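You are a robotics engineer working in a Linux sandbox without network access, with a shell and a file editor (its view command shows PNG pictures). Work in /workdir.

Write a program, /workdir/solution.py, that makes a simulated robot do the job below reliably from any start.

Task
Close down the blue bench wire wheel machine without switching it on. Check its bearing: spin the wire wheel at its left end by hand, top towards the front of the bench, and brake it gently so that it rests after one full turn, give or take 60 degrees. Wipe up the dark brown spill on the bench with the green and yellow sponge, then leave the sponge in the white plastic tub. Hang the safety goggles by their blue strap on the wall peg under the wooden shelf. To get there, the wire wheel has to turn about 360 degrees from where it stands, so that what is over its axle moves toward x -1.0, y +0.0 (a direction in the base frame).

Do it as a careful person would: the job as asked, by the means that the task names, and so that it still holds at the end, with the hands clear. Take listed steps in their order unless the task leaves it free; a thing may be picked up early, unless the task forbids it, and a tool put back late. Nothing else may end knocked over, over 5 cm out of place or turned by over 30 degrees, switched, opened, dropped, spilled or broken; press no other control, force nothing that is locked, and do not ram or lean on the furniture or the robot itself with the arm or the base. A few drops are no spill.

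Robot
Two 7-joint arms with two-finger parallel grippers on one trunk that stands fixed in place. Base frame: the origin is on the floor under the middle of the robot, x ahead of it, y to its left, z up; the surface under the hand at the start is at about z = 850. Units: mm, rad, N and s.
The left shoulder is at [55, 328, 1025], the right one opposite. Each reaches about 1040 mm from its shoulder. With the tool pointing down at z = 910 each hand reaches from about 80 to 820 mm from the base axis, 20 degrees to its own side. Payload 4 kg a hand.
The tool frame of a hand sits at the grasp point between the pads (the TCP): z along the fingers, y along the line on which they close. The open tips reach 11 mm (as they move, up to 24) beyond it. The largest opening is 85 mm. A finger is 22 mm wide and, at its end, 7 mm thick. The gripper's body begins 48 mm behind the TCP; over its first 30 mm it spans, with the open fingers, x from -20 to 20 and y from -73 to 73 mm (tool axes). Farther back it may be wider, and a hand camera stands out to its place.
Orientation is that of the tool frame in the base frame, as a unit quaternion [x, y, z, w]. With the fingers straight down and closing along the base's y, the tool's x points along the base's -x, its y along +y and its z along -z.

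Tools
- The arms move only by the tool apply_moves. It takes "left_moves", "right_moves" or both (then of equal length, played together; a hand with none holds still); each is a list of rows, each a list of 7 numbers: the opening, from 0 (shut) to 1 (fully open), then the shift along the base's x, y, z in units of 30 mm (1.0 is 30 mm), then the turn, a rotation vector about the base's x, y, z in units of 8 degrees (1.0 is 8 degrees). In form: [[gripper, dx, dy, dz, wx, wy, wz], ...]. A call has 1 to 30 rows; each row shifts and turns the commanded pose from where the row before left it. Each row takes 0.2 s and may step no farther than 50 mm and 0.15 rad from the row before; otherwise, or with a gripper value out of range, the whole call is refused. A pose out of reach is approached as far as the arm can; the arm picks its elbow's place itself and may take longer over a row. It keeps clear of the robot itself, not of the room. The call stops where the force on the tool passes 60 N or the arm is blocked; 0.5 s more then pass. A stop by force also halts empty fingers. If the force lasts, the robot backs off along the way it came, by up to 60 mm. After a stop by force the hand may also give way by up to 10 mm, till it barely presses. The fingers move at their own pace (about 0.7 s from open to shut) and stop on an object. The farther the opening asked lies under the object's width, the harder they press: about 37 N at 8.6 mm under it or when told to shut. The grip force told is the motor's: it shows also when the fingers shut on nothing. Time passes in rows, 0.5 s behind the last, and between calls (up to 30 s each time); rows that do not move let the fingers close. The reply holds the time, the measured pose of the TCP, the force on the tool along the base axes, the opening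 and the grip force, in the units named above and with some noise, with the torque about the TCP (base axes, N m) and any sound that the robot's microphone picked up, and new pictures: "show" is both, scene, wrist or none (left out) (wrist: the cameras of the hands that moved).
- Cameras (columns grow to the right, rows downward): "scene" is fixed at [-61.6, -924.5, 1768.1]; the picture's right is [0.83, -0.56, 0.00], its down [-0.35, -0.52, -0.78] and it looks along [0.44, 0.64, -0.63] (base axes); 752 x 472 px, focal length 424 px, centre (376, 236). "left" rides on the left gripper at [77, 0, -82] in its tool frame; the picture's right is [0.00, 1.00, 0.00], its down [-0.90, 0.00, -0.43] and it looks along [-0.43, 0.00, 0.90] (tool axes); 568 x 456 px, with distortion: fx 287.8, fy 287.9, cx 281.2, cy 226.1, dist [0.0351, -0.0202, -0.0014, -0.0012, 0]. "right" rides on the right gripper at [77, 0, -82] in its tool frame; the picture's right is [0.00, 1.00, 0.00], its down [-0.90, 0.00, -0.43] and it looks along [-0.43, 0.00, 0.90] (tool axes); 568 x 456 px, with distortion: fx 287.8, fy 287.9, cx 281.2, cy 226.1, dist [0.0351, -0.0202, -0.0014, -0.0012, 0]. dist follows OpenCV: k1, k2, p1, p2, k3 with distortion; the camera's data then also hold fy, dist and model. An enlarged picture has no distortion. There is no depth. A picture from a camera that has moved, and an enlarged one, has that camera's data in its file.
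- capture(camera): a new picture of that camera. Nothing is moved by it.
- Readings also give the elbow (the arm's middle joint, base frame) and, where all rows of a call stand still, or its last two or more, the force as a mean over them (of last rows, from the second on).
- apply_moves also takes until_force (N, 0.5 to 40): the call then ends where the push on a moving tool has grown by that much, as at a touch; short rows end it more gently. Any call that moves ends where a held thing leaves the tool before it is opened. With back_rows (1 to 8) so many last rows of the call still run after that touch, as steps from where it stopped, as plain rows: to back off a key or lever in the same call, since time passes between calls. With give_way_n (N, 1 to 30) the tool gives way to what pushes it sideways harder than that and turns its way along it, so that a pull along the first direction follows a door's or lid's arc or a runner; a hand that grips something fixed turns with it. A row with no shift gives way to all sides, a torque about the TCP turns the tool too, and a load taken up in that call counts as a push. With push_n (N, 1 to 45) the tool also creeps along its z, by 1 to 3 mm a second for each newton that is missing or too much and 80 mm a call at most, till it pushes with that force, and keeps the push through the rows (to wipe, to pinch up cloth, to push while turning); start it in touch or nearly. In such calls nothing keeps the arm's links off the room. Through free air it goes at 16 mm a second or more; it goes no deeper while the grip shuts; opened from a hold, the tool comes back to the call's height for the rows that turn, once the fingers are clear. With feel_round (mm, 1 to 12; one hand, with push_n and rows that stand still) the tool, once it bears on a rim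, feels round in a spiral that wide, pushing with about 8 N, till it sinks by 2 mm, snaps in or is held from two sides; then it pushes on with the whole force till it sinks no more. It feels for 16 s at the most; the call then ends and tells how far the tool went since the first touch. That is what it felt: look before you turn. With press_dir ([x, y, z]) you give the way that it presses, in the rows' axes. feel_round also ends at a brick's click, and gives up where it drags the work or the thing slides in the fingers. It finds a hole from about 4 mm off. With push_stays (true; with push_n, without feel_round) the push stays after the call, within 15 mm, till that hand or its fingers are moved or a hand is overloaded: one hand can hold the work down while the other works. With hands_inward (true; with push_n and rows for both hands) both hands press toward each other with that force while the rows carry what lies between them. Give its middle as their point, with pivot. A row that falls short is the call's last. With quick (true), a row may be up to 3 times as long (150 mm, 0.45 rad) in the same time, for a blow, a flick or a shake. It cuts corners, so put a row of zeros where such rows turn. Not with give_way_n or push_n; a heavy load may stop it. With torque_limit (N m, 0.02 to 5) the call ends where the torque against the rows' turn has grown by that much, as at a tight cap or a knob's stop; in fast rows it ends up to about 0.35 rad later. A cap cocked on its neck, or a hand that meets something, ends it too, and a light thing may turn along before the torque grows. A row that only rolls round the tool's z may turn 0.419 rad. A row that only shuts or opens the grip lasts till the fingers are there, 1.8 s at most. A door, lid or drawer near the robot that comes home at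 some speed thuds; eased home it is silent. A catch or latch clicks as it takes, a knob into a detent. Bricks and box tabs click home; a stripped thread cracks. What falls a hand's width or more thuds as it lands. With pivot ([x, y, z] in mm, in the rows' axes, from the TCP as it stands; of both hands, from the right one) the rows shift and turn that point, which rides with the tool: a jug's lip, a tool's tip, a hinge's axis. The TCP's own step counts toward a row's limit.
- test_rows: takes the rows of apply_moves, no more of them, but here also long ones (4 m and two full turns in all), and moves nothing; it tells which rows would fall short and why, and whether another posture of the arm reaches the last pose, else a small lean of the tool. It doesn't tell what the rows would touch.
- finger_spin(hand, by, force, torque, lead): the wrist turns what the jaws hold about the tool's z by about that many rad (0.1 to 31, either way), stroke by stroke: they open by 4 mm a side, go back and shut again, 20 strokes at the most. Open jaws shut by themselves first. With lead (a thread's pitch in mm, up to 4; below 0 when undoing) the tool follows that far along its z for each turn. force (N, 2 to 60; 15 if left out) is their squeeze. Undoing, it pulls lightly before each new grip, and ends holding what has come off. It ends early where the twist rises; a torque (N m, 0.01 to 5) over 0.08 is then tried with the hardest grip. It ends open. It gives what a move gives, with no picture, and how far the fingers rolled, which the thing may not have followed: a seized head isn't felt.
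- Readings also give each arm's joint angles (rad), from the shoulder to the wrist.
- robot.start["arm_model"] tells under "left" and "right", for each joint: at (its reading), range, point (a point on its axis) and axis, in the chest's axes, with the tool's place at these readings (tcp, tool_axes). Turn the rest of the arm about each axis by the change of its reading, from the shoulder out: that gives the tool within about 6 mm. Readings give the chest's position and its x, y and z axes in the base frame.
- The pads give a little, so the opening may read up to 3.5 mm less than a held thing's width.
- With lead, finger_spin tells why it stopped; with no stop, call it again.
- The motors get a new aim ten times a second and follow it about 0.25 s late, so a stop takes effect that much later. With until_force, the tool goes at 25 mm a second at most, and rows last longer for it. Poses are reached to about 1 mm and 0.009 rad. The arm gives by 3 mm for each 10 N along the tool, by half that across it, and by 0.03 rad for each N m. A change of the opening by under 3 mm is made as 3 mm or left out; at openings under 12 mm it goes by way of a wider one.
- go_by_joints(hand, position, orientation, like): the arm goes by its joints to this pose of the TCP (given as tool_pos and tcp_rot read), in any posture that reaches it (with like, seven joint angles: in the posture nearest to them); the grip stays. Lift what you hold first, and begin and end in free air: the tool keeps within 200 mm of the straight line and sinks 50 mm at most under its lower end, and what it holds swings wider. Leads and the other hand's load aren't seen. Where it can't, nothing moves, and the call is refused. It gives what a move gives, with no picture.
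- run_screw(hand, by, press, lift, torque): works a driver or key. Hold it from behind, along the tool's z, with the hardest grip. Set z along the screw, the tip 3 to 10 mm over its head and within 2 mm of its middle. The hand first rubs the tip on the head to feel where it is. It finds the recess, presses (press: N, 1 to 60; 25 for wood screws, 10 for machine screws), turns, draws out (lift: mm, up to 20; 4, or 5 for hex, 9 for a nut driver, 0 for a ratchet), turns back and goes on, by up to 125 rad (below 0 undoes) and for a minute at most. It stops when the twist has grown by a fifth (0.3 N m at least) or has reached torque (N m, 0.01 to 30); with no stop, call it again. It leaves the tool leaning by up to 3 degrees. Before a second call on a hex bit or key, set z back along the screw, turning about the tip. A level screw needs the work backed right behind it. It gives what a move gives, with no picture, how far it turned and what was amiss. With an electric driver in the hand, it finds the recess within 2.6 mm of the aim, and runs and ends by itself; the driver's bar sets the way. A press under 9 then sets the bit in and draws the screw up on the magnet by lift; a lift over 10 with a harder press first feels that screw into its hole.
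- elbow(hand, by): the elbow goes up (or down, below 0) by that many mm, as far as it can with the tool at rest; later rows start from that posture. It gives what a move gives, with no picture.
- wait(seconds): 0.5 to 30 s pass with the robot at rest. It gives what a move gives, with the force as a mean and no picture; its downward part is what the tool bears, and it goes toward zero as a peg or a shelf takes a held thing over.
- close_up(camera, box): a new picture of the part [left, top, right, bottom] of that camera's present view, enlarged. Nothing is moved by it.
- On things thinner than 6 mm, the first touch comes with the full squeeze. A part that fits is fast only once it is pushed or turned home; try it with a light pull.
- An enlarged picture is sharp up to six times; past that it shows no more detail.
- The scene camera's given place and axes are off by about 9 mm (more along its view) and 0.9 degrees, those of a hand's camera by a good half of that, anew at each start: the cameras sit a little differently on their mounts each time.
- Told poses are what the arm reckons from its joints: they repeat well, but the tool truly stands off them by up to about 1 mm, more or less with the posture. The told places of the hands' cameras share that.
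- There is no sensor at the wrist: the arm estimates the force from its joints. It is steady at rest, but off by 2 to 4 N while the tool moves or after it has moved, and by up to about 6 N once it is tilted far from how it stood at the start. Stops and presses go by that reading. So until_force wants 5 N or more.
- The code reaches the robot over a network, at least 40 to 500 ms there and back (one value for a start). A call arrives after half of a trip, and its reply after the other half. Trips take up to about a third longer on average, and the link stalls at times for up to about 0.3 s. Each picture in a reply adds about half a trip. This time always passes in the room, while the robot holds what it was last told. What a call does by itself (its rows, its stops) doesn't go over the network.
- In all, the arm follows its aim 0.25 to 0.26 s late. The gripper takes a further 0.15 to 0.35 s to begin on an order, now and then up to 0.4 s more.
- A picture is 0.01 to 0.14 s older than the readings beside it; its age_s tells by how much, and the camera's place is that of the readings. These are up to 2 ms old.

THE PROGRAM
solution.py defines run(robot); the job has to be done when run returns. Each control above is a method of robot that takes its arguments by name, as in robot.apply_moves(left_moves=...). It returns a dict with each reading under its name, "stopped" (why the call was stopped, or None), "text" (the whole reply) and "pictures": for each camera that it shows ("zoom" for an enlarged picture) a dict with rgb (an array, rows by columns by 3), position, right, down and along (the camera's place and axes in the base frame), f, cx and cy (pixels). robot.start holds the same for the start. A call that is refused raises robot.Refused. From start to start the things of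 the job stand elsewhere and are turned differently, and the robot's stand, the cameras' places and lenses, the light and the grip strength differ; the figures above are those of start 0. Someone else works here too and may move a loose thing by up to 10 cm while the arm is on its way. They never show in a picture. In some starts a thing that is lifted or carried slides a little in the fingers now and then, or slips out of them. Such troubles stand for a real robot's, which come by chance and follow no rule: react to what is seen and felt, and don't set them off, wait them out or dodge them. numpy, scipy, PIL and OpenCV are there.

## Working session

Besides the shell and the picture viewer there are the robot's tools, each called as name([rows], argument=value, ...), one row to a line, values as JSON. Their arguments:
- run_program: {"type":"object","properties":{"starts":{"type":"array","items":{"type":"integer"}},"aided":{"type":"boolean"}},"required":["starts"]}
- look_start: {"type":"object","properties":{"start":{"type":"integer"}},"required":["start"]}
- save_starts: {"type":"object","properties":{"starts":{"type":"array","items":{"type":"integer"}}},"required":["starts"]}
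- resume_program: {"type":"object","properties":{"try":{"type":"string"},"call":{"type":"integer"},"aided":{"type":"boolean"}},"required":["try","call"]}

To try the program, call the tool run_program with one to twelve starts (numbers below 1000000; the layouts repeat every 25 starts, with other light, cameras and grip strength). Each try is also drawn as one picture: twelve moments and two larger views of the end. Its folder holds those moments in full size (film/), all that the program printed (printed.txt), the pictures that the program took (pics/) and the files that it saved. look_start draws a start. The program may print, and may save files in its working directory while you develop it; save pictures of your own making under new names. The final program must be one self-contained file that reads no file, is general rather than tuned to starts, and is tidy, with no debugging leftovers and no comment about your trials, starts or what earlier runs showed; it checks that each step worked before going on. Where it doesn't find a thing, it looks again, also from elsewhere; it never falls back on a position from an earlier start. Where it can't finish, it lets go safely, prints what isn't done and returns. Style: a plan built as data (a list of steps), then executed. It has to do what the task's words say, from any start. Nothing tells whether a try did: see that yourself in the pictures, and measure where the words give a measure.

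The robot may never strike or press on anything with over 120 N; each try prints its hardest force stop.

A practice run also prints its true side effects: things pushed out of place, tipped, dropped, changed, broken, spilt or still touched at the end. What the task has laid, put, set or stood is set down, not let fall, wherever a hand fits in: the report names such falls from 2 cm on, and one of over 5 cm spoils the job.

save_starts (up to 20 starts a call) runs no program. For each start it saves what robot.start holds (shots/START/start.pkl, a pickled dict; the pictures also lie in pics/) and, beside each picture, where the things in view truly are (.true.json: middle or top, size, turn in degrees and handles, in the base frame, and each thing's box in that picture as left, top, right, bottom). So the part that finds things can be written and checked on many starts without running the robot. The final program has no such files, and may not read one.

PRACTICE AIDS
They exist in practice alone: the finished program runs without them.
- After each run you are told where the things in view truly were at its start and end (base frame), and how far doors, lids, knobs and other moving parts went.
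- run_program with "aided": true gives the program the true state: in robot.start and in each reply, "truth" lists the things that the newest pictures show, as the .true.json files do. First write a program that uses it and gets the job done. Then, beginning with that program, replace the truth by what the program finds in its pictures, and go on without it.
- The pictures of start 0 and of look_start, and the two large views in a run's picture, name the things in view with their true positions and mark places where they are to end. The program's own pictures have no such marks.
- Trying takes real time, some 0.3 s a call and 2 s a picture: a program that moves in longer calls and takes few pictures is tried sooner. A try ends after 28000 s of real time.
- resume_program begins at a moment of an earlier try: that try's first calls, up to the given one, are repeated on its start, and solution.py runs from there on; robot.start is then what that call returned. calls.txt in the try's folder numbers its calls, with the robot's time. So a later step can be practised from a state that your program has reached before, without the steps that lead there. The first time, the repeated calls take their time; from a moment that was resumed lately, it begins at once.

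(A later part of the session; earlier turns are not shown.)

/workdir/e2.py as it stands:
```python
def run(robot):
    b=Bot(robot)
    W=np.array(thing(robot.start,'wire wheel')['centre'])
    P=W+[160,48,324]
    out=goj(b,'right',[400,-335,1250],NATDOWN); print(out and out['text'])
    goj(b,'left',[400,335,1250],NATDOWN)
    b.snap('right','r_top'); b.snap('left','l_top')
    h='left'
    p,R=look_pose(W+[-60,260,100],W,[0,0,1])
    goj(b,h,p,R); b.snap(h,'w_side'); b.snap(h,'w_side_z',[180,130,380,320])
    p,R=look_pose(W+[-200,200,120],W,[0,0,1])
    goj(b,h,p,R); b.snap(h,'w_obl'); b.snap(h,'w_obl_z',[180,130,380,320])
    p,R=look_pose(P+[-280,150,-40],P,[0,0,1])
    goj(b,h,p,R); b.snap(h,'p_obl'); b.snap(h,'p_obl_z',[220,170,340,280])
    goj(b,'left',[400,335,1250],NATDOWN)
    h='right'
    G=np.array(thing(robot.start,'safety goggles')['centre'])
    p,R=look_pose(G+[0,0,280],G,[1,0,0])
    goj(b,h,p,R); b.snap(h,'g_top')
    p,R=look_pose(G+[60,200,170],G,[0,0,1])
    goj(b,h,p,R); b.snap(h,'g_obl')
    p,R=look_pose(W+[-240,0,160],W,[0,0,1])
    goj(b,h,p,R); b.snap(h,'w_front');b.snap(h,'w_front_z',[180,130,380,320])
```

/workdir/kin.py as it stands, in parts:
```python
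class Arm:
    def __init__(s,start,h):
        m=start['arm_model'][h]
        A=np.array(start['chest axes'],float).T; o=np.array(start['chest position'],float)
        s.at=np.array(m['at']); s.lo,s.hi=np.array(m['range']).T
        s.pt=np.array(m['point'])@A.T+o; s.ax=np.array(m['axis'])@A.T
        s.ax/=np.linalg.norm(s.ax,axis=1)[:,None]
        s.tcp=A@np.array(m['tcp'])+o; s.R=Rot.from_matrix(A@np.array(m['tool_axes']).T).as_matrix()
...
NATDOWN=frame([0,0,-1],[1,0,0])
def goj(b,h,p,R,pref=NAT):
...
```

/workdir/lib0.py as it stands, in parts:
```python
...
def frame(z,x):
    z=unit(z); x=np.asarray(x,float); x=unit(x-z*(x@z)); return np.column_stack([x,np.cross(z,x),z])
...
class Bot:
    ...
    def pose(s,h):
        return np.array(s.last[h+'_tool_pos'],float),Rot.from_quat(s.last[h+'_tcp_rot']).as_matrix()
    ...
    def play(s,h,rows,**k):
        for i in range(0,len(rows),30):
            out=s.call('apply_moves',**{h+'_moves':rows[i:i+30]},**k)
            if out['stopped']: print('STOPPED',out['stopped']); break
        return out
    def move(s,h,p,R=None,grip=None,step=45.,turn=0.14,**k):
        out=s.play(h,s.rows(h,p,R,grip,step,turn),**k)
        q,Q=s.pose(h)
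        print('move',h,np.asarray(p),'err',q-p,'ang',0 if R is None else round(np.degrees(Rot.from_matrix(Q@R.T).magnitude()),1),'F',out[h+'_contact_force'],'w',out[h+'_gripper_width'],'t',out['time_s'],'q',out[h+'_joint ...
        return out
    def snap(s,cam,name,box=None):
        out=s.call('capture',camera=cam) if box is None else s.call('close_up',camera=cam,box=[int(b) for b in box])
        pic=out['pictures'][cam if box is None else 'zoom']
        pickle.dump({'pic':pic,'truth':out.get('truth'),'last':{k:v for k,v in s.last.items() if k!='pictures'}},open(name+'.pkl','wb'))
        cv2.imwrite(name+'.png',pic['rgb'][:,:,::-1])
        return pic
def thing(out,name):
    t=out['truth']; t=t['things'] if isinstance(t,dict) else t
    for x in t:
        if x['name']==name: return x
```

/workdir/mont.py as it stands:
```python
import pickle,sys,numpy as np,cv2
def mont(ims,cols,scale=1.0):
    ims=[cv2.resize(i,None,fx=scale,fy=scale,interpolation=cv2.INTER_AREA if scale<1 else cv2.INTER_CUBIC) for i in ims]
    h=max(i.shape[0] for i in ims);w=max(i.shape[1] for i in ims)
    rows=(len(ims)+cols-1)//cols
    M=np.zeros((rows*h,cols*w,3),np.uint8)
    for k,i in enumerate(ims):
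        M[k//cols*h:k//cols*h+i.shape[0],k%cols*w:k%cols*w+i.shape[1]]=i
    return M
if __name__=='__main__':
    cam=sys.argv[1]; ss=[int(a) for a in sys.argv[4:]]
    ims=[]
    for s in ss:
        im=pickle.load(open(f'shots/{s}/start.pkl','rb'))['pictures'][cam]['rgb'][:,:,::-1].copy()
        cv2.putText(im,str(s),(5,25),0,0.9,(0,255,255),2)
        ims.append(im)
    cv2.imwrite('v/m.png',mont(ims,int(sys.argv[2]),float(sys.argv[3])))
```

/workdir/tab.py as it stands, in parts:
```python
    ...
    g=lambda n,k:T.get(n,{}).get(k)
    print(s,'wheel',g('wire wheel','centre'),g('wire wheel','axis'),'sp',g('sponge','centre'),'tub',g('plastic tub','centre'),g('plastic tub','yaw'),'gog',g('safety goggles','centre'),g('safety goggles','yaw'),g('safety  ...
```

resume_program(try="runs/006_start0", call=9, aided=true)

```text
start 0: the program ran to its end; ended at 98 s after 77 calls; force stops 0; side effects: sponge was laid on the spill, not wiped over it; picture: runs/007_start0/film.png
truly, at the start (base frame, mm): wire wheel middle [700.0, -348.0, 980.0], turned to 0.0 degrees (shut 0.0, open 360.0); sponge middle [279.0, -116.0, 866.0]; plastic tub middle [355.0, 245.0, 873.0], turned -82.0 degrees; safety goggles middle [334.0, -629.0, 887.0], turned 11.0 degrees; wall peg top [860.0, -300.0, 1304.0], turned -90.0 degrees; steel bar middle [490.0, -220.0, 856.0], turned -90.0 degrees; sanding block middle [530.0, 471.0, 865.0], turned -10.0 degrees; steel bar middle [540.0, -220.0, 856.0], turned -87.0 degrees; hammer middle [530.0, 251.0, 866.0], turned -86.0 degrees; wire wheel switch middle [617.0, -438.0, 885.0], turned to -0.0 degrees (shut 0.0, open 35.0); cross screwdriver middle [630.0, 311.0, 865.0], turned -82.0 degrees; flat screwdriver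 middle [690.0, 311.0, 865.0], turned -93.0 degrees; tape measure middle [530.0, -29.0, 883.0], turned -70.0 degrees; washer middle [672.0, -181.0, 865.0], turned 128.0 degrees; nut middle [665.0, -151.0, 868.0], turned -121.0 degrees; nut middle [700.0, -195.0, 868.0], turned 139.0 degrees
truly, at the end (base frame, mm): wire wheel middle [700.0, -348.0, 980.0], turned to 313.6 degrees (shut 0.0, open 360.0); sponge middle [279.0, -116.0, 866.0]; plastic tub middle [355.0, 245.0, 873.0], turned -82.0 degrees; safety goggles middle [334.0, -629.0, 887.0], turned 11.0 degrees; wall peg top [860.0, -300.0, 1304.0], turned -90.0 degrees; nut middle [665.0, -151.0, 868.0], turned -121.0 degrees; bolt middle [698.0, -157.0, 873.0], turned 90.0 degrees; washer middle [672.0, -181.0, 865.0], turned 128.0 degrees; wing nut middle [684.0, -127.0, 874.0], turned -157.0 degrees; nut middle [700.0, -195.0, 868.0], turned 139.0 degrees; nut middle [722.0, -167.0, 873.0], turned -129.0 degrees; steel parts dish middle [700.0, -159.0, 871.0], turned -90.0 degrees; nut middle [728.0, -181.0, 868.0], turned 7.0 degrees; nut middle [716.0, -127.0, 868.0], turned -84.0 degrees; washer middle [735.0, -151.0, 865.0], turned -75.0 degrees; wire wheel switch middle [617.0, -438.0, 885.0], turned to -0.0 degrees (shut 0.0, open 35.0)
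truly, parts that move: wire wheel turns from 0 (shut) to 360 (open) degrees: 0 at the start, -0.7 to 313.6 on the way, 313.6 at the end; wire wheel switch turns from 0 (shut) to 35 (open) degrees: -0 at the start, -0 to -0 on the way, -0 at the end
, 0.222, -0.03, 1.827, -0.07, 0.36, 0.105]
STOPPED stopped in row 7 (right hand): the force on the tool changed by as much as was asked; the commanded pose now lies on the row's line, as far along as the tool got
move right [ 649.1 -348.  1048.5] err [-5.4 -0.3  6.4] ang 0.1 F [1.8, -1.2, -1.7] w 0.0 t 75.6 q [-0.077, 0.241, -0.031, 1.826, -0.072, 0.342, 0.108]
r 93.33360056626059 93.41501620729098 F 3.7536320272338495 a0 189.6
FLICK 3 [35, 35] 76.8 78.2 236.5 [-72.    0.2   2.9]
[236.5, 236.5, 236.5, 236.5]
move right [ 576.5 -348.7 1024.3] err [0.4 0.2 0.3] ang 0.2 F [2.8, -3.5, -0.7] w 0.0 t 80.2 q [-0.171, 0.141, -0.119, 2.065, -0.133, 0.206, 0.182]
move right [ 623.  -348.  1065.5] err [ 0.7 -0.9 -0.1] ang 0.1 F [3.4, -1.3, 0.8] w 0.0 t 81.3 q [-0.113, 0.187, -0.065, 1.855, -0.068, 0.37, 0.11]
move right [ 637.7 -348.  1061.2] err [ 0.   0.9 -0.3] ang 0.3 F [3.0, -0.9, 0.5] w 0.0 t 82.2 q [-0.094, 0.222, -0.056, 1.829, -0.051, 0.358, 0.091]
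STOPPED stopped in row 8 (right hand): the force on the tool changed by as much as was asked; the commanded pose now lies on the row's line, as far along as the tool got
move right [ 649.1 -348.  1048.5] err [-5.5  0.5  6.1] ang 0.3 F [1.7, -0.7, -0.4] w 0.0 t 84.5 q [-0.094, 0.241, -0.056, 1.826, -0.052, 0.34, 0.093]
r 93.17757017925314 93.11805854052925 F 4.622901288641958 a0 236.4
FLICK 3 [10, 25, 35] 85.7 87.2 278.3 [-70.7   0.2   2.8]
[278.3, 278.3, 278.3, 278.3]
move right [ 576.4 -347.7 1023.9] err [0.2 0.6 0.1] ang 0.3 F [1.9, -1.8, 0.0] w 0.0 t 89.2 q [-0.183, 0.143, -0.134, 2.07, -0.112, 0.199, 0.162]
move right [ 623.  -348.  1065.5] err [ 0.3 -0.2 -0.4] ang 0.2 F [2.6, -1.5, 0.9] w 0.0 t 90.2 q [-0.122, 0.188, -0.08, 1.854, -0.047, 0.372, 0.086]
move right [ 637.7 -348.  1061.2] err [-0.1 -0.3  0.5] ang 0.2 F [4.6, -1.2, -0.2] w 0.0 t 91.1 q [-0.115, 0.222, -0.077, 1.822, -0.04, 0.368, 0.079]
STOPPED stopped in row 7 (right hand): the force on the tool changed by as much as was asked; the commanded pose now lies on the row's line, as far along as the tool got
move right [ 649.1 -348.  1048.5] err [-5.1 -0.1  6.7] ang 0.2 F [1.1, -2.5, 0.3] w 0.0 t 93.1 q [-0.11, 0.243, -0.073, 1.819, -0.037, 0.351, 0.073]
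r 93.35580483199614 93.31879772243687 F 0.7727505131248086 a0 278.1
FLICK 0.5 [35, 35] 94.4 95.8 313.6 [-70.2   0.3   0.7]
[313.6, 313.6, 313.6, 313.6]
move right [ 575.1 -348.4 1025.8] err [-0.3  0.9 -0.4] ang 0.2 F [2.9, -0.8, -0.8] w 0.0 t 97.6 q [-0.192, 0.136, -0.145, 2.073, -0.091, 0.199, 0.138]
```

```bash
cd /workdir; grep -v -e "^move" -e STOPPED runs/007_start0/printed.txt
```

```text
r 93.34100198817244 93.34100198817244 F 1.8131532687931604 a0 -0.6
FLICK 1.5 [20, 20, 20, 10] 42.8 44.4 34.3 [-70.7   0.9   1.2]
[34.3, 34.3, 34.3, 34.3]
r 93.26668750562476 93.20717586690063 F 0.9657880096914092 a0 34.3
FLICK 1.5 [35, 35] 51.7 53.1 73.1 [-71.1   0.1   1.4]
[73.1, 73.1, 73.1, 73.1]
r 93.19207275964779 93.21457728881241 F 1.0626070214039127 a0 72.3
FLICK 1.5 [70] 60.4 61.6 119.8 [-70.9   1.    1. ]
[119.8, 119.8, 119.8, 119.8]
r 93.2814903494483 93.30369461518403 F 4.161611022673408 a0 119.2
FLICK 3 [70] 68.7 69.8 190.6 [-70.7   0.3   2.7]
[190.9, 190.9, 190.9, 190.9]
r 93.33360056626059 93.41501620729098 F 3.7536320272338495 a0 189.6
FLICK 3 [35, 35] 76.8 78.2 236.5 [-72.    0.2   2.9]
[236.5, 236.5, 236.5, 236.5]
r 93.17757017925314 93.11805854052925 F 4.622901288641958 a0 236.4
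FLICK 3 [10, 25, 35] 85.7 87.2 278.3 [-70.7   0.2   2.8]
[278.3, 278.3, 278.3, 278.3]
r 93.35580483199614 93.31879772243687 F 0.7727505131248086 a0 278.1
FLICK 0.5 [35, 35] 94.4 95.8 313.6 [-70.2   0.3   0.7]
[313.6, 313.6, 313.6, 313.6]
```

```bash
cd /workdir; cat > vis0.py <<'E'
def project(pic,P):
    d=np.asarray(P,float)-pic['position']
    z=d@pic['along']; z=np.where(z>1,z,np.nan)
    x=d@pic['right']/z; y=d@pic['down']/z
    if pic.get('dist') is not None:
        k1,k2,p1,p2,k3=pic['dist']; r2=x*x+y*y
        r2=np.where(r2<2.5,r2,np.nan)
        g=1+r2*(k1+r2*(k2+r2*k3))
        x,y=x*g+2*p1*x*y+p2*(r2+2*x*x),y*g+p1*(r2+2*y*y)+2*p2*x*y
    return np.stack([pic['cx']+pic['f']*x,pic['cy']+pic.get('fy',pic['f'])*y],-1)
def rays(pic,uv):
    uv=np.asarray(uv,float).reshape(-1,1,2)
    K=np.array([[pic['f'],0,pic['cx']],[0,pic.get('fy',pic['f']),pic['cy']],[0,0,1]])
    n=cv2.undistortPoints(uv,K,np.asarray(pic.get('dist',np.zeros(5)),float)).reshape(-1,2)
    return n[:,:1]*pic['right']+n[:,1:]*pic['down']+pic['along']
def onplane(pic,uv,val,ax=2):
    d=rays(pic,uv); return pic['position']+d*((val-pic['position'][ax])/d[:,ax])[:,None]
def sample(pic,P):
    uv=np.nan_to_num(project(pic,P),nan=-10).astype(np.float32)
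    return cv2.remap(pic['rgb'],uv[...,0],uv[...,1],cv2.INTER_LINEAR)
def topview(pic,x0,x1,y0,y1,z,res=1.):
    X,Y=np.meshgrid(np.arange(x1,x0,-res),np.arange(y1,y0,-res),indexing='ij')
    return sample(pic,np.dstack([X,Y,np.full_like(X,z,dtype=float)]))
def truth(s):
    import json
    T={}
    for c in ['scene','left','right']:
        for t in json.load(open(f'shots/{s}/pics/000_{c}.true.json'))['things']: T.setdefault(t['name'],t)
    return T
E
cat > t2.py <<'E'
exec(open('lib0.py').read()); exec(open('vis0.py').read())
from mont import mont
ims=[]
for s in range(25):
    st=pickle.load(open(f'shots/{s}/start.pkl','rb')); T=truth(s); W=np.array(T['wire wheel']['centre'])
    im=topview(st['pictures']['right'],W[0]-470,W[0]-170,W[1]-150,W[1]+210,850)[:,:,::-1].copy()
    cv2.drawMarker(im,(180,150),(0,255,0),0,10); cv2.putText(im,str(s),(5,25),0,0.9,(0,255,255),2)
    ims.append(im)
    p=st['pictures']['right']; print(s,p['f'],p['rgb'].shape,np.round(p['dist'],3).tolist(),p['position']-st['right_tool_pos'],np.round(p['along'],3).tolist(), [ (t['yaw']) for t in [T.get('steel bar',{'yaw':0})]])
cv2.imwrite('v/m.png',mont(ims,5,0.9))
E
python3 t2.py
```

```text
0 287.8 (456, 568, 3) [0.035, -0.02, -0.001, -0.001, 0.0] [-76.8  -0.6  80.5] [0.432, -0.002, -0.902] [-90.0]
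1 287.8 (456, 568, 3) [0.035, -0.02, -0.001, -0.001, 0.0] [-77.5   0.2  80.7] [0.432, -0.0, -0.902] [-90.0]
2 287.8 (456, 568, 3) [0.035, -0.02, -0.001, -0.001, 0.0] [-76.4   0.7  80.5] [0.43, 0.0, -0.903] [-90.0]
3 287.8 (456, 568, 3) [0.035, -0.02, -0.001, -0.001, 0.0] [-76.   -0.5  80.5] [0.432, 0.002, -0.902] [-90.0]
4 287.8 (456, 568, 3) [0.035, -0.02, -0.001, -0.001, 0.0] [-77.8  -0.8  80.5] [0.43, -0.0, -0.903] [-90.0]
5 287.8 (456, 568, 3) [0.035, -0.02, -0.001, -0.001, 0.0] [-76.5   0.5  80.4] [0.432, -0.0, -0.902] [-90.0]
6 287.8 (456, 568, 3) [0.035, -0.02, -0.001, -0.001, 0.0] [-76.9  -1.1  80.5] [0.431, -0.002, -0.902] [-90.0]
7 287.8 (456, 568, 3) [0.035, -0.02, -0.001, -0.001, 0.0] [-76.4   0.6  80.7] [0.431, -0.0, -0.902] [-90.0]
8 287.8 (456, 568, 3) [0.035, -0.02, -0.001, -0.001, 0.0] [-77.1   0.8  80.8] [0.429, -0.002, -0.903] [-90.0]
9 287.8 (456, 568, 3) [0.035, -0.02, -0.001, -0.001, 0.0] [-77.2   0.4  80.6] [0.43, 0.0, -0.903] [-90.0]
10 287.8 (456, 568, 3) [0.035, -0.02, -0.001, -0.001, 0.0] [-77.5  -0.2  80.9] [0.432, -0.0, -0.902] [-90.0]
11 287.8 (456, 568, 3) [0.035, -0.02, -0.001, -0.001, 0.0] [-76.3   0.3  80.5] [0.429, -0.001, -0.903] [-90.0]
12 287.8 (456, 568, 3) [0.035, -0.02, -0.001, -0.001, 0.0] [-77.3   0.7  80.5] [0.43, 0.0, -0.903] [0]
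13 287.8 (456, 568, 3) [0.035, -0.02, -0.001, -0.001, 0.0] [-76.8   0.7  80.6] [0.432, 0.001, -0.902] [-90.0]
14 287.8 (456, 568, 3) [0.035, -0.02, -0.001, -0.001, 0.0] [-76.9   0.8  80.6] [0.43, -0.002, -0.903] [-90.0]
15 287.8 (456, 568, 3) [0.035, -0.02, -0.001, -0.001, 0.0] [-76.6  -1.1  80.3] [0.431, -0.001, -0.902] [-90.0]
16 287.8 (456, 568, 3) [0.035, -0.02, -0.001, -0.001, 0.0] [-77.6  -0.6  80.8] [0.43, -0.001, -0.903] [-90.0]
17 287.8 (456, 568, 3) [0.035, -0.02, -0.001, -0.001, 0.0] [-76.9   0.8  80.7] [0.429, 0.001, -0.903] [-90.0]
18 287.8 (456, 568, 3) [0.035, -0.02, -0.001, -0.001, 0.0] [-75.9   0.5  80.8] [0.429, 0.0, -0.903] [-90.0]
19 287.8 (456, 568, 3) [0.035, -0.02, -0.001, -0.001, 0.0] [-76.3   0.   80.4] [0.431, 0.002, -0.902] [-90.0]
20 287.8 (456, 568, 3) [0.035, -0.02, -0.001, -0.001, 0.0] [-76.4  -0.9  80.3] [0.433, 0.0, -0.902] [-90.0]
21 287.8 (456, 568, 3) [0.035, -0.02, -0.001, -0.001, 0.0] [-77.3   0.3  80.6] [0.432, -0.0, -0.902] [0]
22 287.8 (456, 568, 3) [0.035, -0.02, -0.001, -0.001, 0.0] [-76.4  -0.7  80.6] [0.43, 0.001, -0.903] [-90.0]
23 287.8 (456, 568, 3) [0.035, -0.02, -0.001, -0.001, 0.0] [-77.7   0.5  80.5] [0.43, -0.001, -0.903] [-90.0]
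24 287.8 (456, 568, 3) [0.035, -0.02, -0.001, -0.001, 0.0] [-76.3  -0.1  81.1] [0.431, 0.001, -0.902] [-90.0]
```

View /workdir/v/m.png

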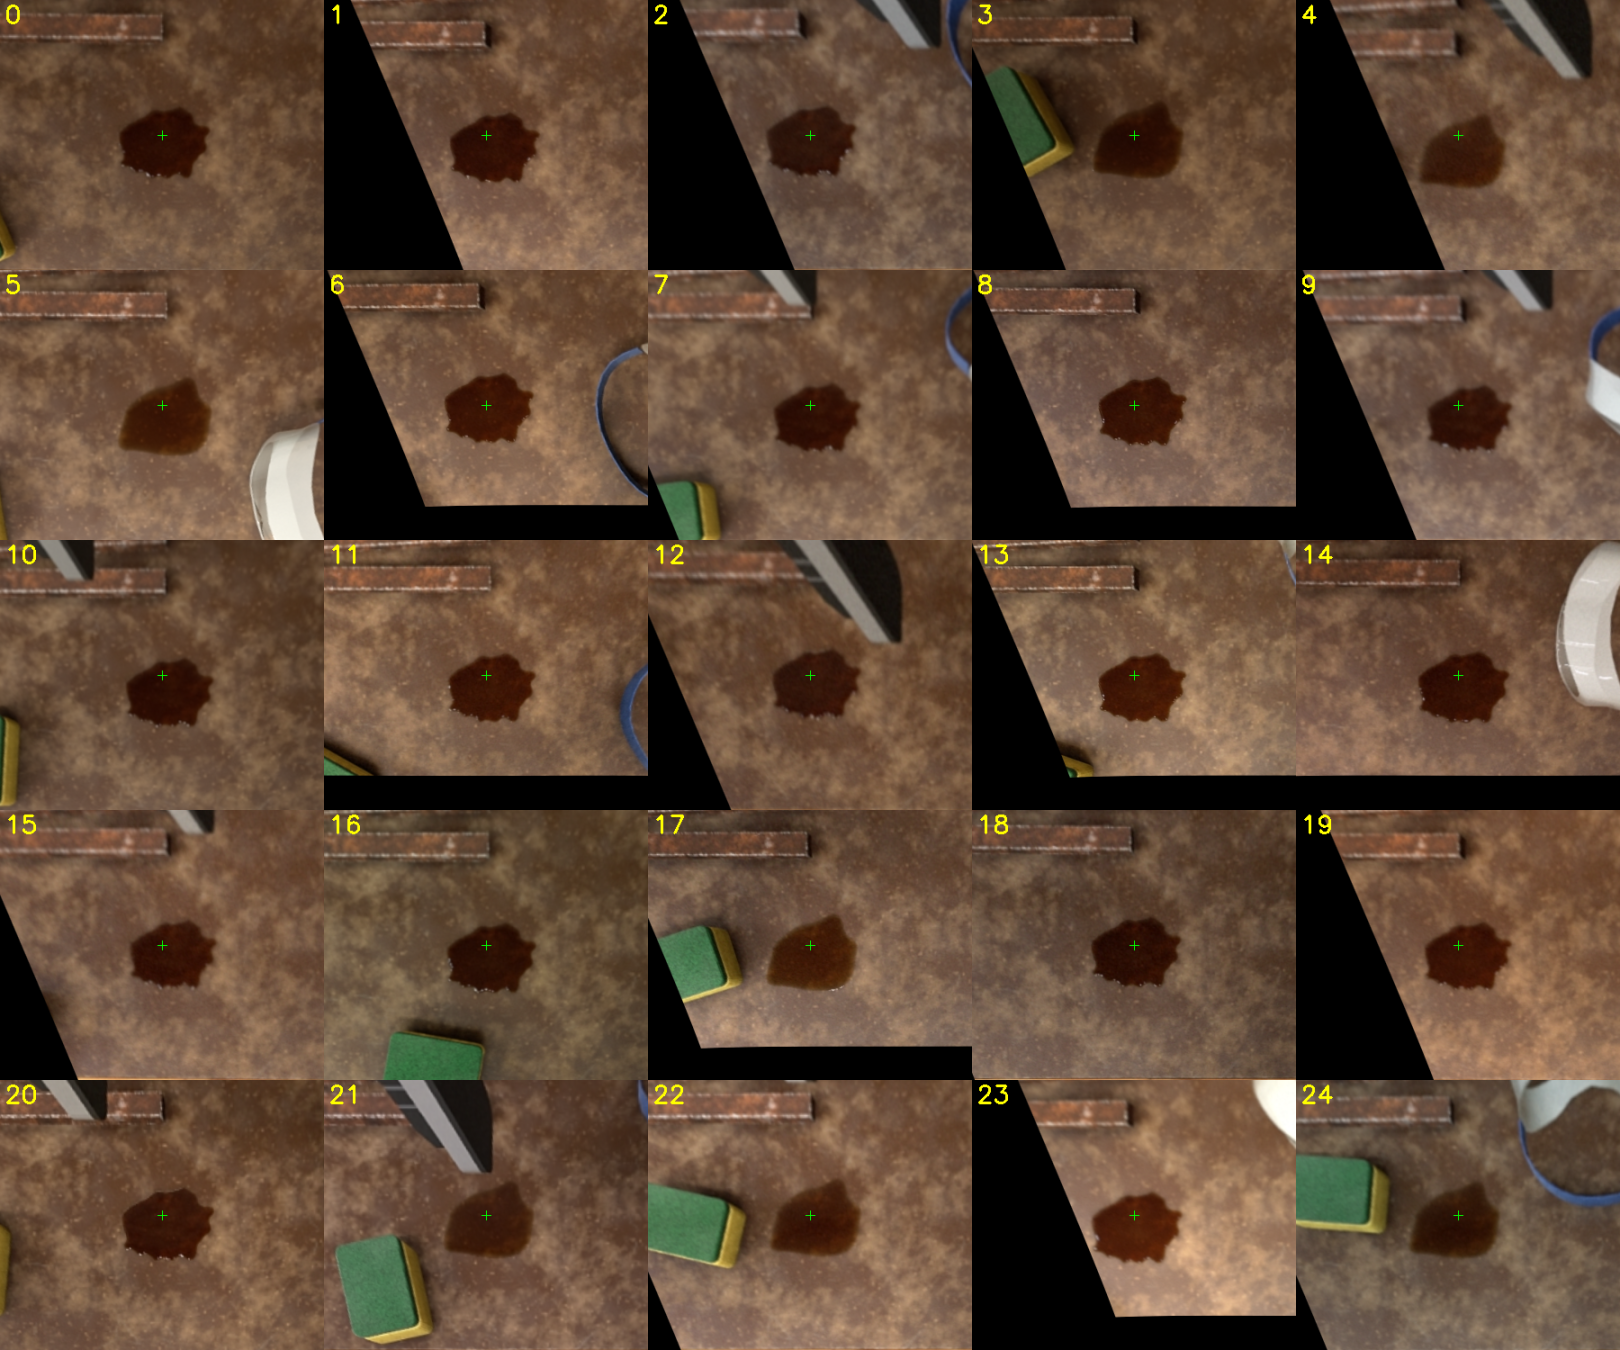

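```bash
cd /workdir; cat > t3.py <<'E'
exec(open('lib0.py').read()); exec(open('vis0.py').read())
from mont import mont
L=lambda n,d='runs/005_start0':pickle.load(open(f'{d}/{n}.pkl','rb'))['pic']
def planeview(pic,o,u,v,us,vs,res,grid=20):
    U,V=np.meshgrid(np.arange(us[0],us[1],res),np.arange(vs[1],vs[0],-res))
    im=sample(pic,np.asarray(o,float)+U[...,None]*np.array(u)+V[...,None]*np.array(v))[:,:,::-1].copy()
    for a in range(int(np.ceil(us[0]/grid))*grid,us[1],grid):
        x=int((a-us[0])/res); cv2.line(im,(x,0),(x,8),(0,255,255)); cv2.putText(im,str(a),(x-8,20),0,0.33,(0,255,255))
        for b in range(int(np.ceil(vs[0]/grid))*grid,vs[1],grid):
            y=int((vs[1]-b)/res); cv2.circle(im,(x,y),1,(0,255,255),-1)
    for b in range(int(np.ceil(vs[0]/grid))*grid,vs[1],grid):
        y=int((vs[1]-b)/res); cv2.putText(im,str(b),(0,y+3),0,0.33,(0,255,255))
    return im
if __name__=='__main__':
    W=np.array([700,-348,980.]); P=W+[160,48,324]
    ims=[planeview(L('w_side_z'),W+[0,12,0],[-1,0,0],[0,0,1],(-110,150),(-120,120),0.5),
     planeview(L('w_obl_z'),W+[0,12,0],[-1,0,0],[0,0,1],(-110,150),(-120,120),0.5),
     planeview(L('w_front','runs/004_start0'),W+[-70,0,0],[0,-1,0],[0,0,1],(-80,180),(-120,120),0.5),
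     planeview(L('p_obl'),P,[-1,0,0],[0,0,1],(-110,150),(-120,120),0.5),
     planeview(L('p_side','runs/004_start0'),P,[-1,0,0],[0,0,1],(-110,150),(-120,120),0.5),
     planeview(L('p_front','runs/004_start0'),P+[30,0,0],[0,-1,0],[0,0,1],(-130,130),(-120,120),0.5)]
    cv2.imwrite('v/m.png',mont(ims,3,1))
E
python3 t3.py
```

```text
(no output)
```

View /workdir/v/m.png

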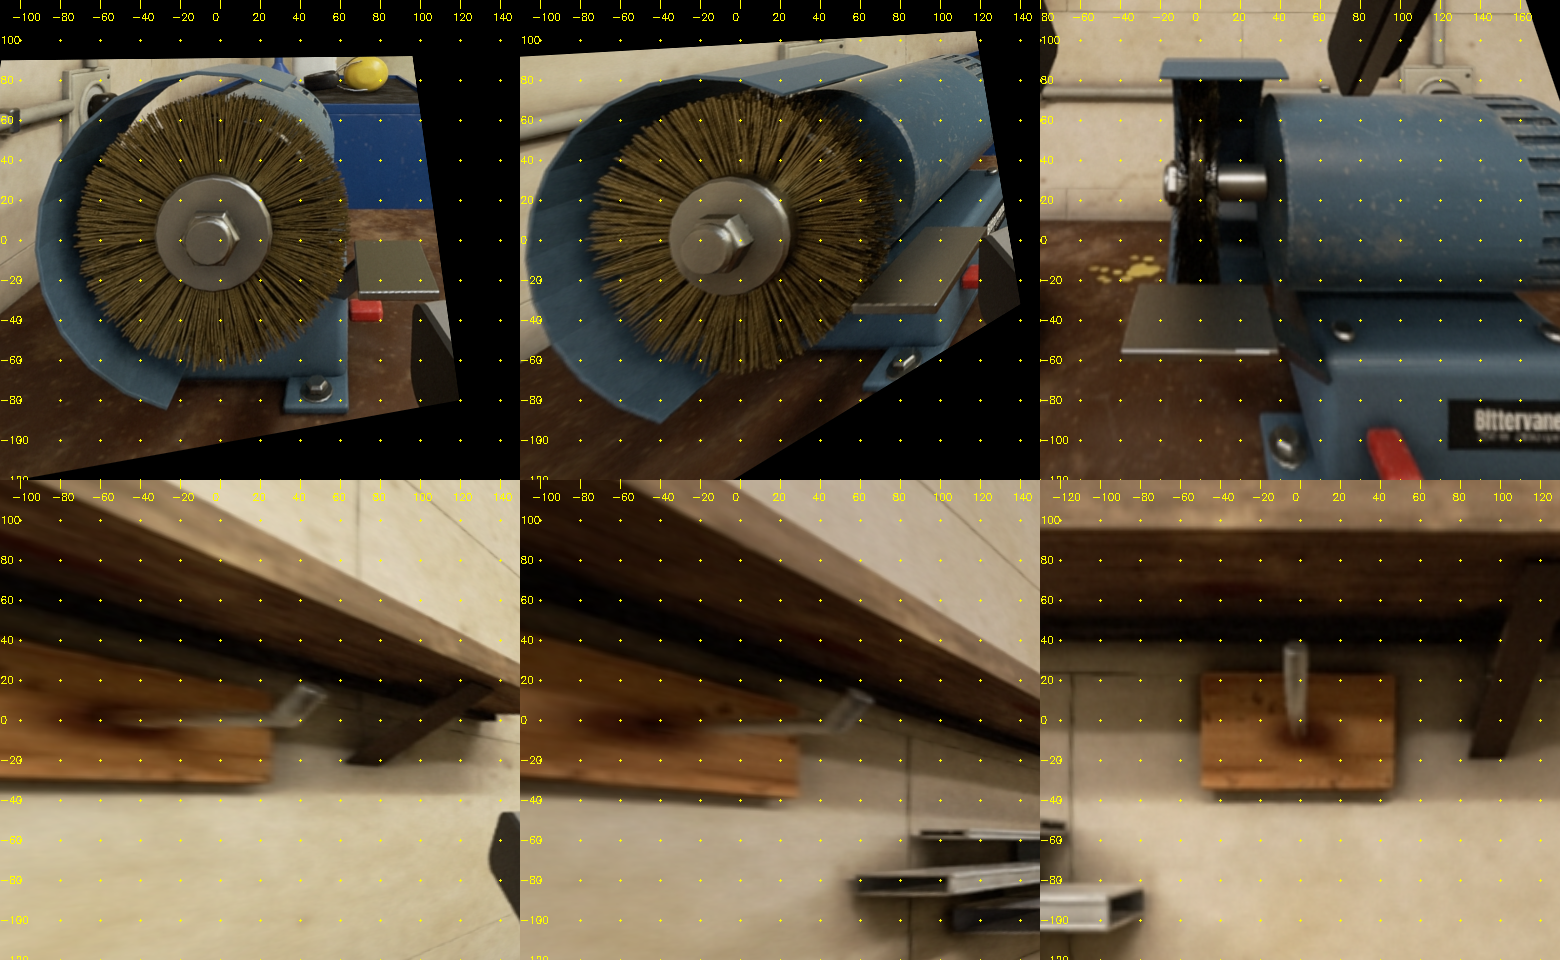

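```bash
cd /workdir; cat > t4.py <<'E'
exec(open('t3.py').read().split("if __name__")[0])
import pickle
for n in ['g_top','g_obl','r_top']:
    d=pickle.load(open(f'runs/005_start0/{n}.pkl','rb')); print([t for t in d['truth'] if 'gogg' in t['name']])
G=np.array([378,-661,850.]); a=np.radians(14); u=np.array([np.cos(a),np.sin(a),0]); v=np.array([-np.sin(a),np.cos(a),0]); z=np.array([0,0,1.])
ims=[planeview(L('g_top'),G+[0,0,10],u,v,(-130,130),(-130,130),0.5),planeview(L('g_obl'),G+[0,0,10],u,v,(-130,130),(-130,130),0.5),
planeview(L('g_obl'),G+80*v,u,z,(-130,130),(-60,200),0.5),
planeview(L('g_top'),G+[0,0,35],u,v,(-130,130),(-130,130),0.5),planeview(L('g_obl'),G+[0,0,35],u,v,(-130,130),(-130,130),0.5),planeview(L('r_top'),G+[0,0,35],u,v,(-130,130),(-130,130),0.5)]
cv2.imwrite('v/m.png',mont(ims,3,1))
E
python3 t4.py
```

```text
[{'name': 'safety goggles', 'centre': [334.0, -629.0, 887.0], 'size': [164.0, 159.0, 76.0], 'yaw': 11.0, 'tilt': 1, 'foot_top_z': [849.0, 926.0]}]
[{'name': 'safety goggles', 'centre': [378.0, -661.0, 887.0], 'size': [164.0, 159.0, 76.0], 'yaw': 14.0, 'tilt': 1, 'foot_top_z': [849.0, 926.0]}]
[{'name': 'safety goggles', 'centre': [334.0, -629.0, 887.0], 'size': [164.0, 159.0, 76.0], 'yaw': 11.0, 'tilt': 1, 'foot_top_z': [849.0, 926.0]}]
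```

View /workdir/v/m.png

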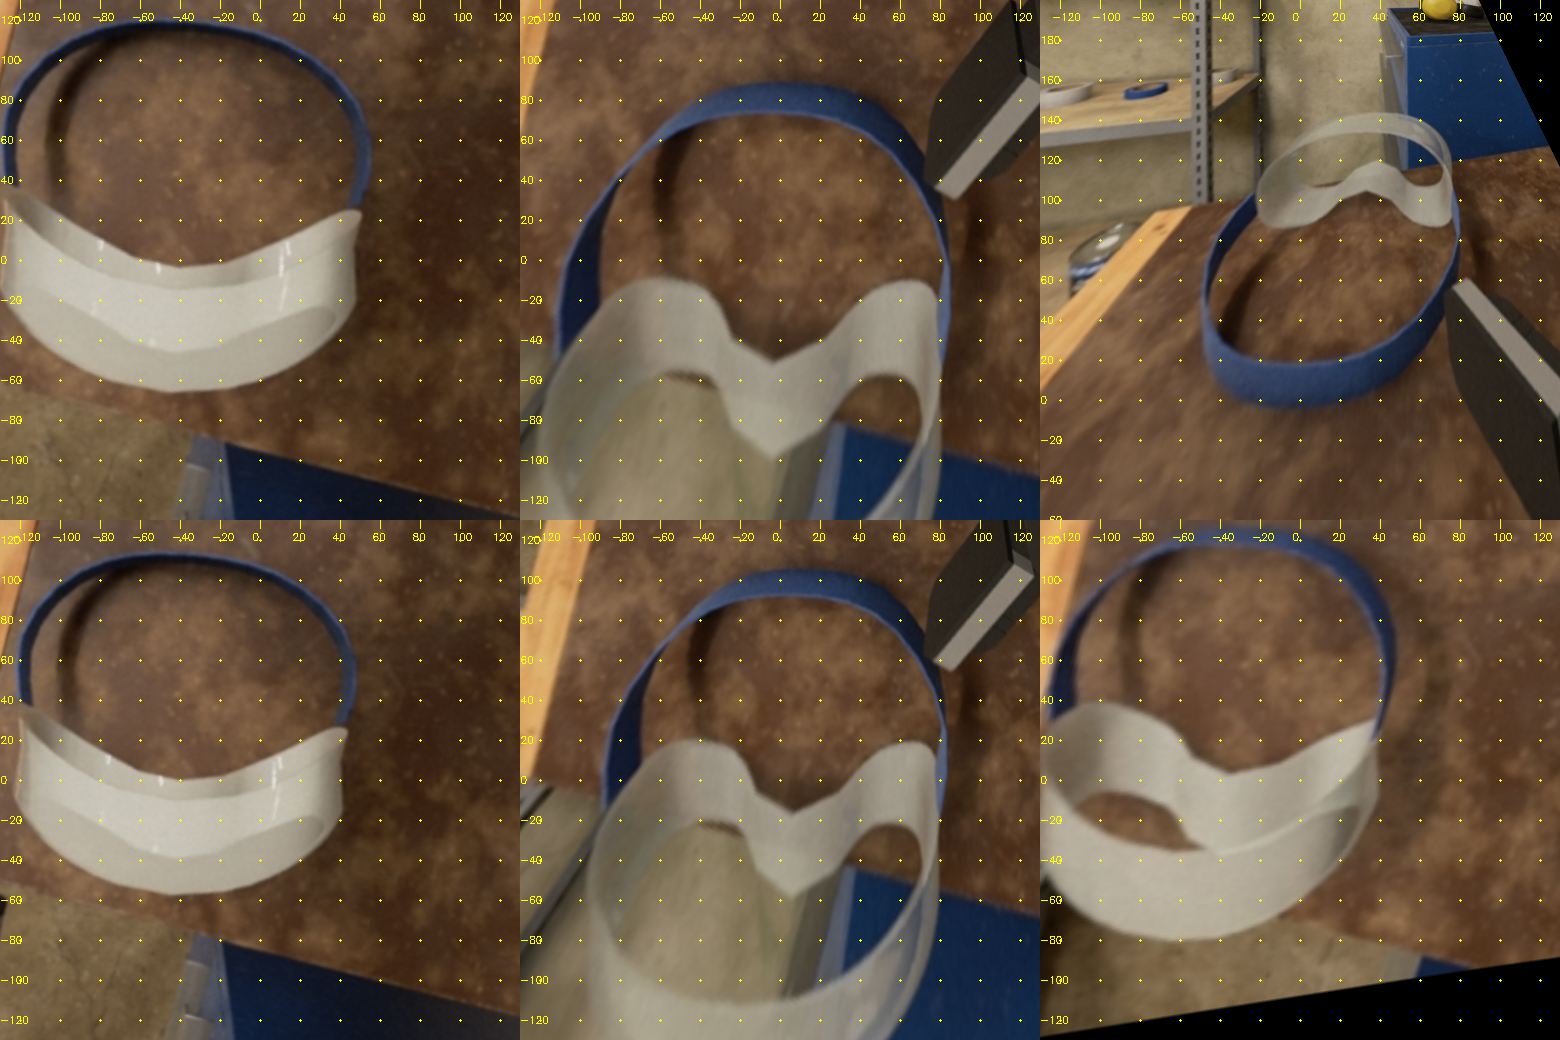

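```bash
cd /workdir; cat > e5.py <<'E'
def yawR(a): return frame([0,0,-1],[np.cos(np.radians(a)),np.sin(np.radians(a)),0])
def sp(b):
    out=b.r.capture(camera='right'); t=thing(out,'sponge'); print('   sponge',t); return t
def run(robot):
    b=Bot(robot); h='right'
    W=np.array([700.,-348,980]); S=W+[-330,28,-130]
    t=sp(b)
    c=np.array([279,-116,866.])
    R=yawR(24)
    goj(b,h,c+[0,0,180],R); b.snap(h,'s0'); t=sp(b)
    for z in [110,60]:
        c=np.array(t['centre']); K=np.array(t['corners']); e=[K[1]-K[0],K[2]-K[1]]; e=max(e,key=lambda v:v@v); a=np.degrees(np.arctan2(e[1],e[0])); a=(a+90)%180-90; R=yawR(a)
        b.move(h,c+[0,0,z],R); b.snap(h,f's{z}'); t=sp(b)
    b.move(h,[c[0],c[1],881],R); b.snap(h,'s2')
    for g in [0.62,0.55]:
        b.grip[h]=g; out=b.play(h,[[g,0,0,0,0,0,0]]); print(g,out['right_gripper_width'],out['right_grip_force'])
    b.snap(h,'s3')
    b.move(h,[c[0],c[1],980],R); sp(b); b.snap(h,'s4')
    R=yawR(0)
    b.move(h,S+[-40,0,200],R); b.snap(h,'sp0')
    b.move(h,S+[0,50,45],R); out=robot.wait(seconds=0.5); print(out['right_contact_force'])
    out=b.move(h,S+[0,50,22],R,step=3,until_force=6); sp(b)
    rows=[[0.55,0,-20/30,0,0,0,0]]*5
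    out=b.play(h,rows,push_n=8); print(out['text']); sp(b)
    b.move(h,b.pose(h)[0]+[0,0,60],R);b.move(h,S+[-40,0,200],R); b.snap(h,'sp1')
    b.move(h,S+[0,50,45],R)
    out=b.move(h,S+[0,50,22],R,step=3,until_force=6); sp(b)
    rows=[[0.55,0,-20/30,0,0,0,0]]*5+[[0.55,0.5,0,0,0,0,0]]+[[0.55,0,20/30,0,0,0,0]]*5+[[0.55,-0.5,0,0,0,0,0]]*2+[[0.55,0,-20/30,0,0,0,0]]*5
    out=b.play(h,rows,push_n=8); print(out['right_tool_pos'],out['right_contact_force']); sp(b)
    b.move(h,b.pose(h)[0]+[0,0,60],R);b.move(h,S+[-40,0,200],R); b.snap(h,'sp2')
    goj(b,'left',[400,600,1250],NATDOWN)
    T=np.array([355,245,850.]); R=yawR(98)
    goj(b,h,T+[0,0,180],R); b.snap(h,'t0')
    out=robot.capture(camera=h); t=thing(out,'plastic tub'); print(t); T[:2]=t['centre'][:2]
    b.move(h,T+[0,0,100],R); b.snap(h,'t1')
    out=robot.capture(camera=h); t=thing(out,'plastic tub'); print(t); T[:2]=t['centre'][:2]
    b.move(h,T+[0,0,90],R)
    b.move(h,T+[0,0,50],R)
    out=b.move(h,T+[0,0,25],R,step=3,until_force=5); sp(b)
    b.play(h,[[0.8,0,0,0,0,0,0]]); b.grip[h]=0.8
    b.move(h,T+[0,0,180],R); b.snap(h,'t2'); sp(b)
E
cat lib0.py kin.py e5.py > solution.py
```

```text
(no output)
```

resume_program(try="runs/006_start0", call=2, aided=true)

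```text
start 0: the program ran to its end; ended at 72 s after 52 calls; force stops 0; side effects: none; picture: runs/008_start0/film.png
truly, at the start (base frame, mm): wire wheel middle [700.0, -348.0, 980.0], turned to 0.0 degrees (shut 0.0, open 360.0); sponge middle [279.0, -116.0, 866.0]; plastic tub middle [355.0, 245.0, 873.0], turned -82.0 degrees; safety goggles middle [334.0, -629.0, 887.0], turned 11.0 degrees; wall peg top [860.0, -300.0, 1304.0], turned -90.0 degrees; steel bar middle [490.0, -220.0, 856.0], turned -90.0 degrees; sanding block middle [530.0, 471.0, 865.0], turned -10.0 degrees; steel bar middle [540.0, -220.0, 856.0], turned -87.0 degrees; hammer middle [530.0, 251.0, 866.0], turned -86.0 degrees; wire wheel switch middle [617.0, -438.0, 885.0], turned to -0.0 degrees (shut 0.0, open 35.0); cross screwdriver middle [630.0, 311.0, 865.0], turned -82.0 degrees; flat screwdriver middle [690.0, 311.0, 865.0], turned -93.0 degrees; tape measure middle [530.0, -29.0, 883.0], turned -70.0 degrees; washer middle [672.0, -181.0, 865.0], turned 128.0 degrees; nut middle [665.0, -151.0, 868.0], turned -121.0 degrees; nut middle [700.0, -195.0, 868.0], turned 139.0 degrees
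truly, at the end (base frame, mm): wire wheel middle [700.0, -348.0, 980.0], turned to 0.0 degrees (shut 0.0, open 360.0); sponge middle [354.0, 247.0, 870.0]; plastic tub middle [355.0, 245.0, 873.0], turned -82.0 degrees; safety goggles middle [334.0, -629.0, 887.0], turned 11.0 degrees; wall peg top [860.0, -300.0, 1304.0], turned -90.0 degrees; hammer middle [530.0, 251.0, 866.0], turned -86.0 degrees; sanding block middle [530.0, 471.0, 865.0], turned -10.0 degrees; cross screwdriver middle [630.0, 311.0, 865.0], turned -82.0 degrees; tape measure middle [530.0, -29.0, 883.0], turned -70.0 degrees; pliers middle [642.0, 69.0, 858.0], turned -85.0 degrees; flat screwdriver middle [690.0, 311.0, 865.0], turned -93.0 degrees; wire brush middle [760.0, 321.0, 870.0], turned -88.0 degrees
truly, parts that move: wire wheel turns from 0 (shut) to 360 (open) degrees: 0 at the start, 0 to 0 on the way, 0 at the end; wire wheel switch turns from 0 (shut) to 35 (open) degrees: -0 at the start, -0 to -0 on the way, -0 at the end
3.0], [415.0, -239.0, 853.0], [327.0, -239.0, 854.0], [326.0, -300.0, 853.0]], 'top_z': 882.0}
[355.5, -367.9, 877.9] [1.3, 5.8, 8.8]
   sponge {'name': 'sponge', 'centre': [357.0, -365.0, 865.0], 'corners': [[400.0, -397.0, 878.0], [402.0, -335.0, 854.0], [312.0, -334.0, 854.0], [313.0, -396.0, 877.0]], 'top_z': 883.0}
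move right [ 355.5 -367.9  937.9] err [-0.8 -2.4 -2.1] ang 0.4 F [-0.8, 1.0, -0.2] w 48.0 t 53.3 q [-0.154, 0.126, -0.021, 2.122, 0.01, 0.895, 0.124]
move right [ 330. -320. 1050.] err [ 0.1  0.3 -0.2] ang 0.4 F [-0.3, 1.4, 0.8] w 48.0 t 54.6 q [-0.066, -0.075, -0.093, 1.92, -0.005, 1.295, -0.019]
ik left [-0.72, 0.38, -0.09, 0.71, 0.04, 1.96, 0.65] 52.7
goj left [ 400.  600. 1250.] err [ 0.   0.6 -0.1] t 57.5 q [-0.705, 0.38, -0.065, 0.716, 0.026, 2.047, 0.66] None
ik right [1.08, 0.93, -0.05, 0.45, 0.04, 1.76, 0.6] 1.5
goj right [ 355.  245. 1030.] err [-0.4 -0.1 -0.9] t 62.1 q [1.072, 0.939, -0.113, 0.428, 0.091, 1.778, 0.59] None
{'name': 'plastic tub', 'centre': [355.0, 245.0, 873.0], 'size': [165.0, 108.0, 46.0], 'yaw': -82.0, 'tilt': 0, 'foot_top_z': [850.0, 896.0]}
move right [355. 245. 950.] err [ 0.8 -0.7  1. ] ang 0.1 F [0.2, 0.1, 0.4] w 48.0 t 63.8 q [1.072, 0.913, -0.065, 0.73, 0.051, 1.501, 0.593]
{'name': 'plastic tub', 'centre': [355.0, 245.0, 873.0], 'size': [165.0, 108.0, 46.0], 'yaw': -82.0, 'tilt': 0, 'foot_top_z': [850.0, 896.0]}
move right [355. 245. 940.] err [-0.4  0.3  0.9] ang 0.2 F [0.2, -0.2, 2.2] w 48.0 t 65.0 q [1.073, 0.916, -0.066, 0.754, 0.052, 1.471, 0.592]
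move right [355. 245. 900.] err [-0.4 -0.1 -1.3] ang 0.1 F [-0.5, 1.2, -1.5] w 48.0 t 66.0 q [1.07, 0.939, -0.068, 0.845, 0.056, 1.361, 0.588]
STOPPED stopped in row 7 (right hand): the force on the tool changed by as much as was asked; the commanded pose now lies on the row's line, as far along as the tool got
move right [355. 245. 875.] err [ 0.1  0.5 12.8] ang 0.5 F [1.0, -0.4, 2.3] w 48.0 t 68.1 q [1.068, 0.946, -0.072, 0.866, 0.059, 1.328, 0.593]
   sponge {'name': 'sponge', 'centre': [354.0, 247.0, 870.0], 'corners': [[391.0, 208.0, 858.0], [378.0, 295.0, 857.0], [317.0, 286.0, 857.0], [331.0, 199.0, 857.0]], 'top_z': 886.0}
move right [ 355.  245. 1030.] err [-0.1  0.9 -1.1] ang 0.4 F [-0.5, 0.4, 0.2] w 68.0 t 72.0 q [1.086, 0.941, -0.068, 0.424, 0.063, 1.778, 0.595]
   sponge {'name': 'sponge', 'centre': [354.0, 247.0, 870.0], 'corners': [[391.0, 207.0, 883.0], [377.0, 296.0, 857.0], [318.0, 286.0, 883.0], [331.0, 198.0, 857.0]], 'top_z': 886.0}
```

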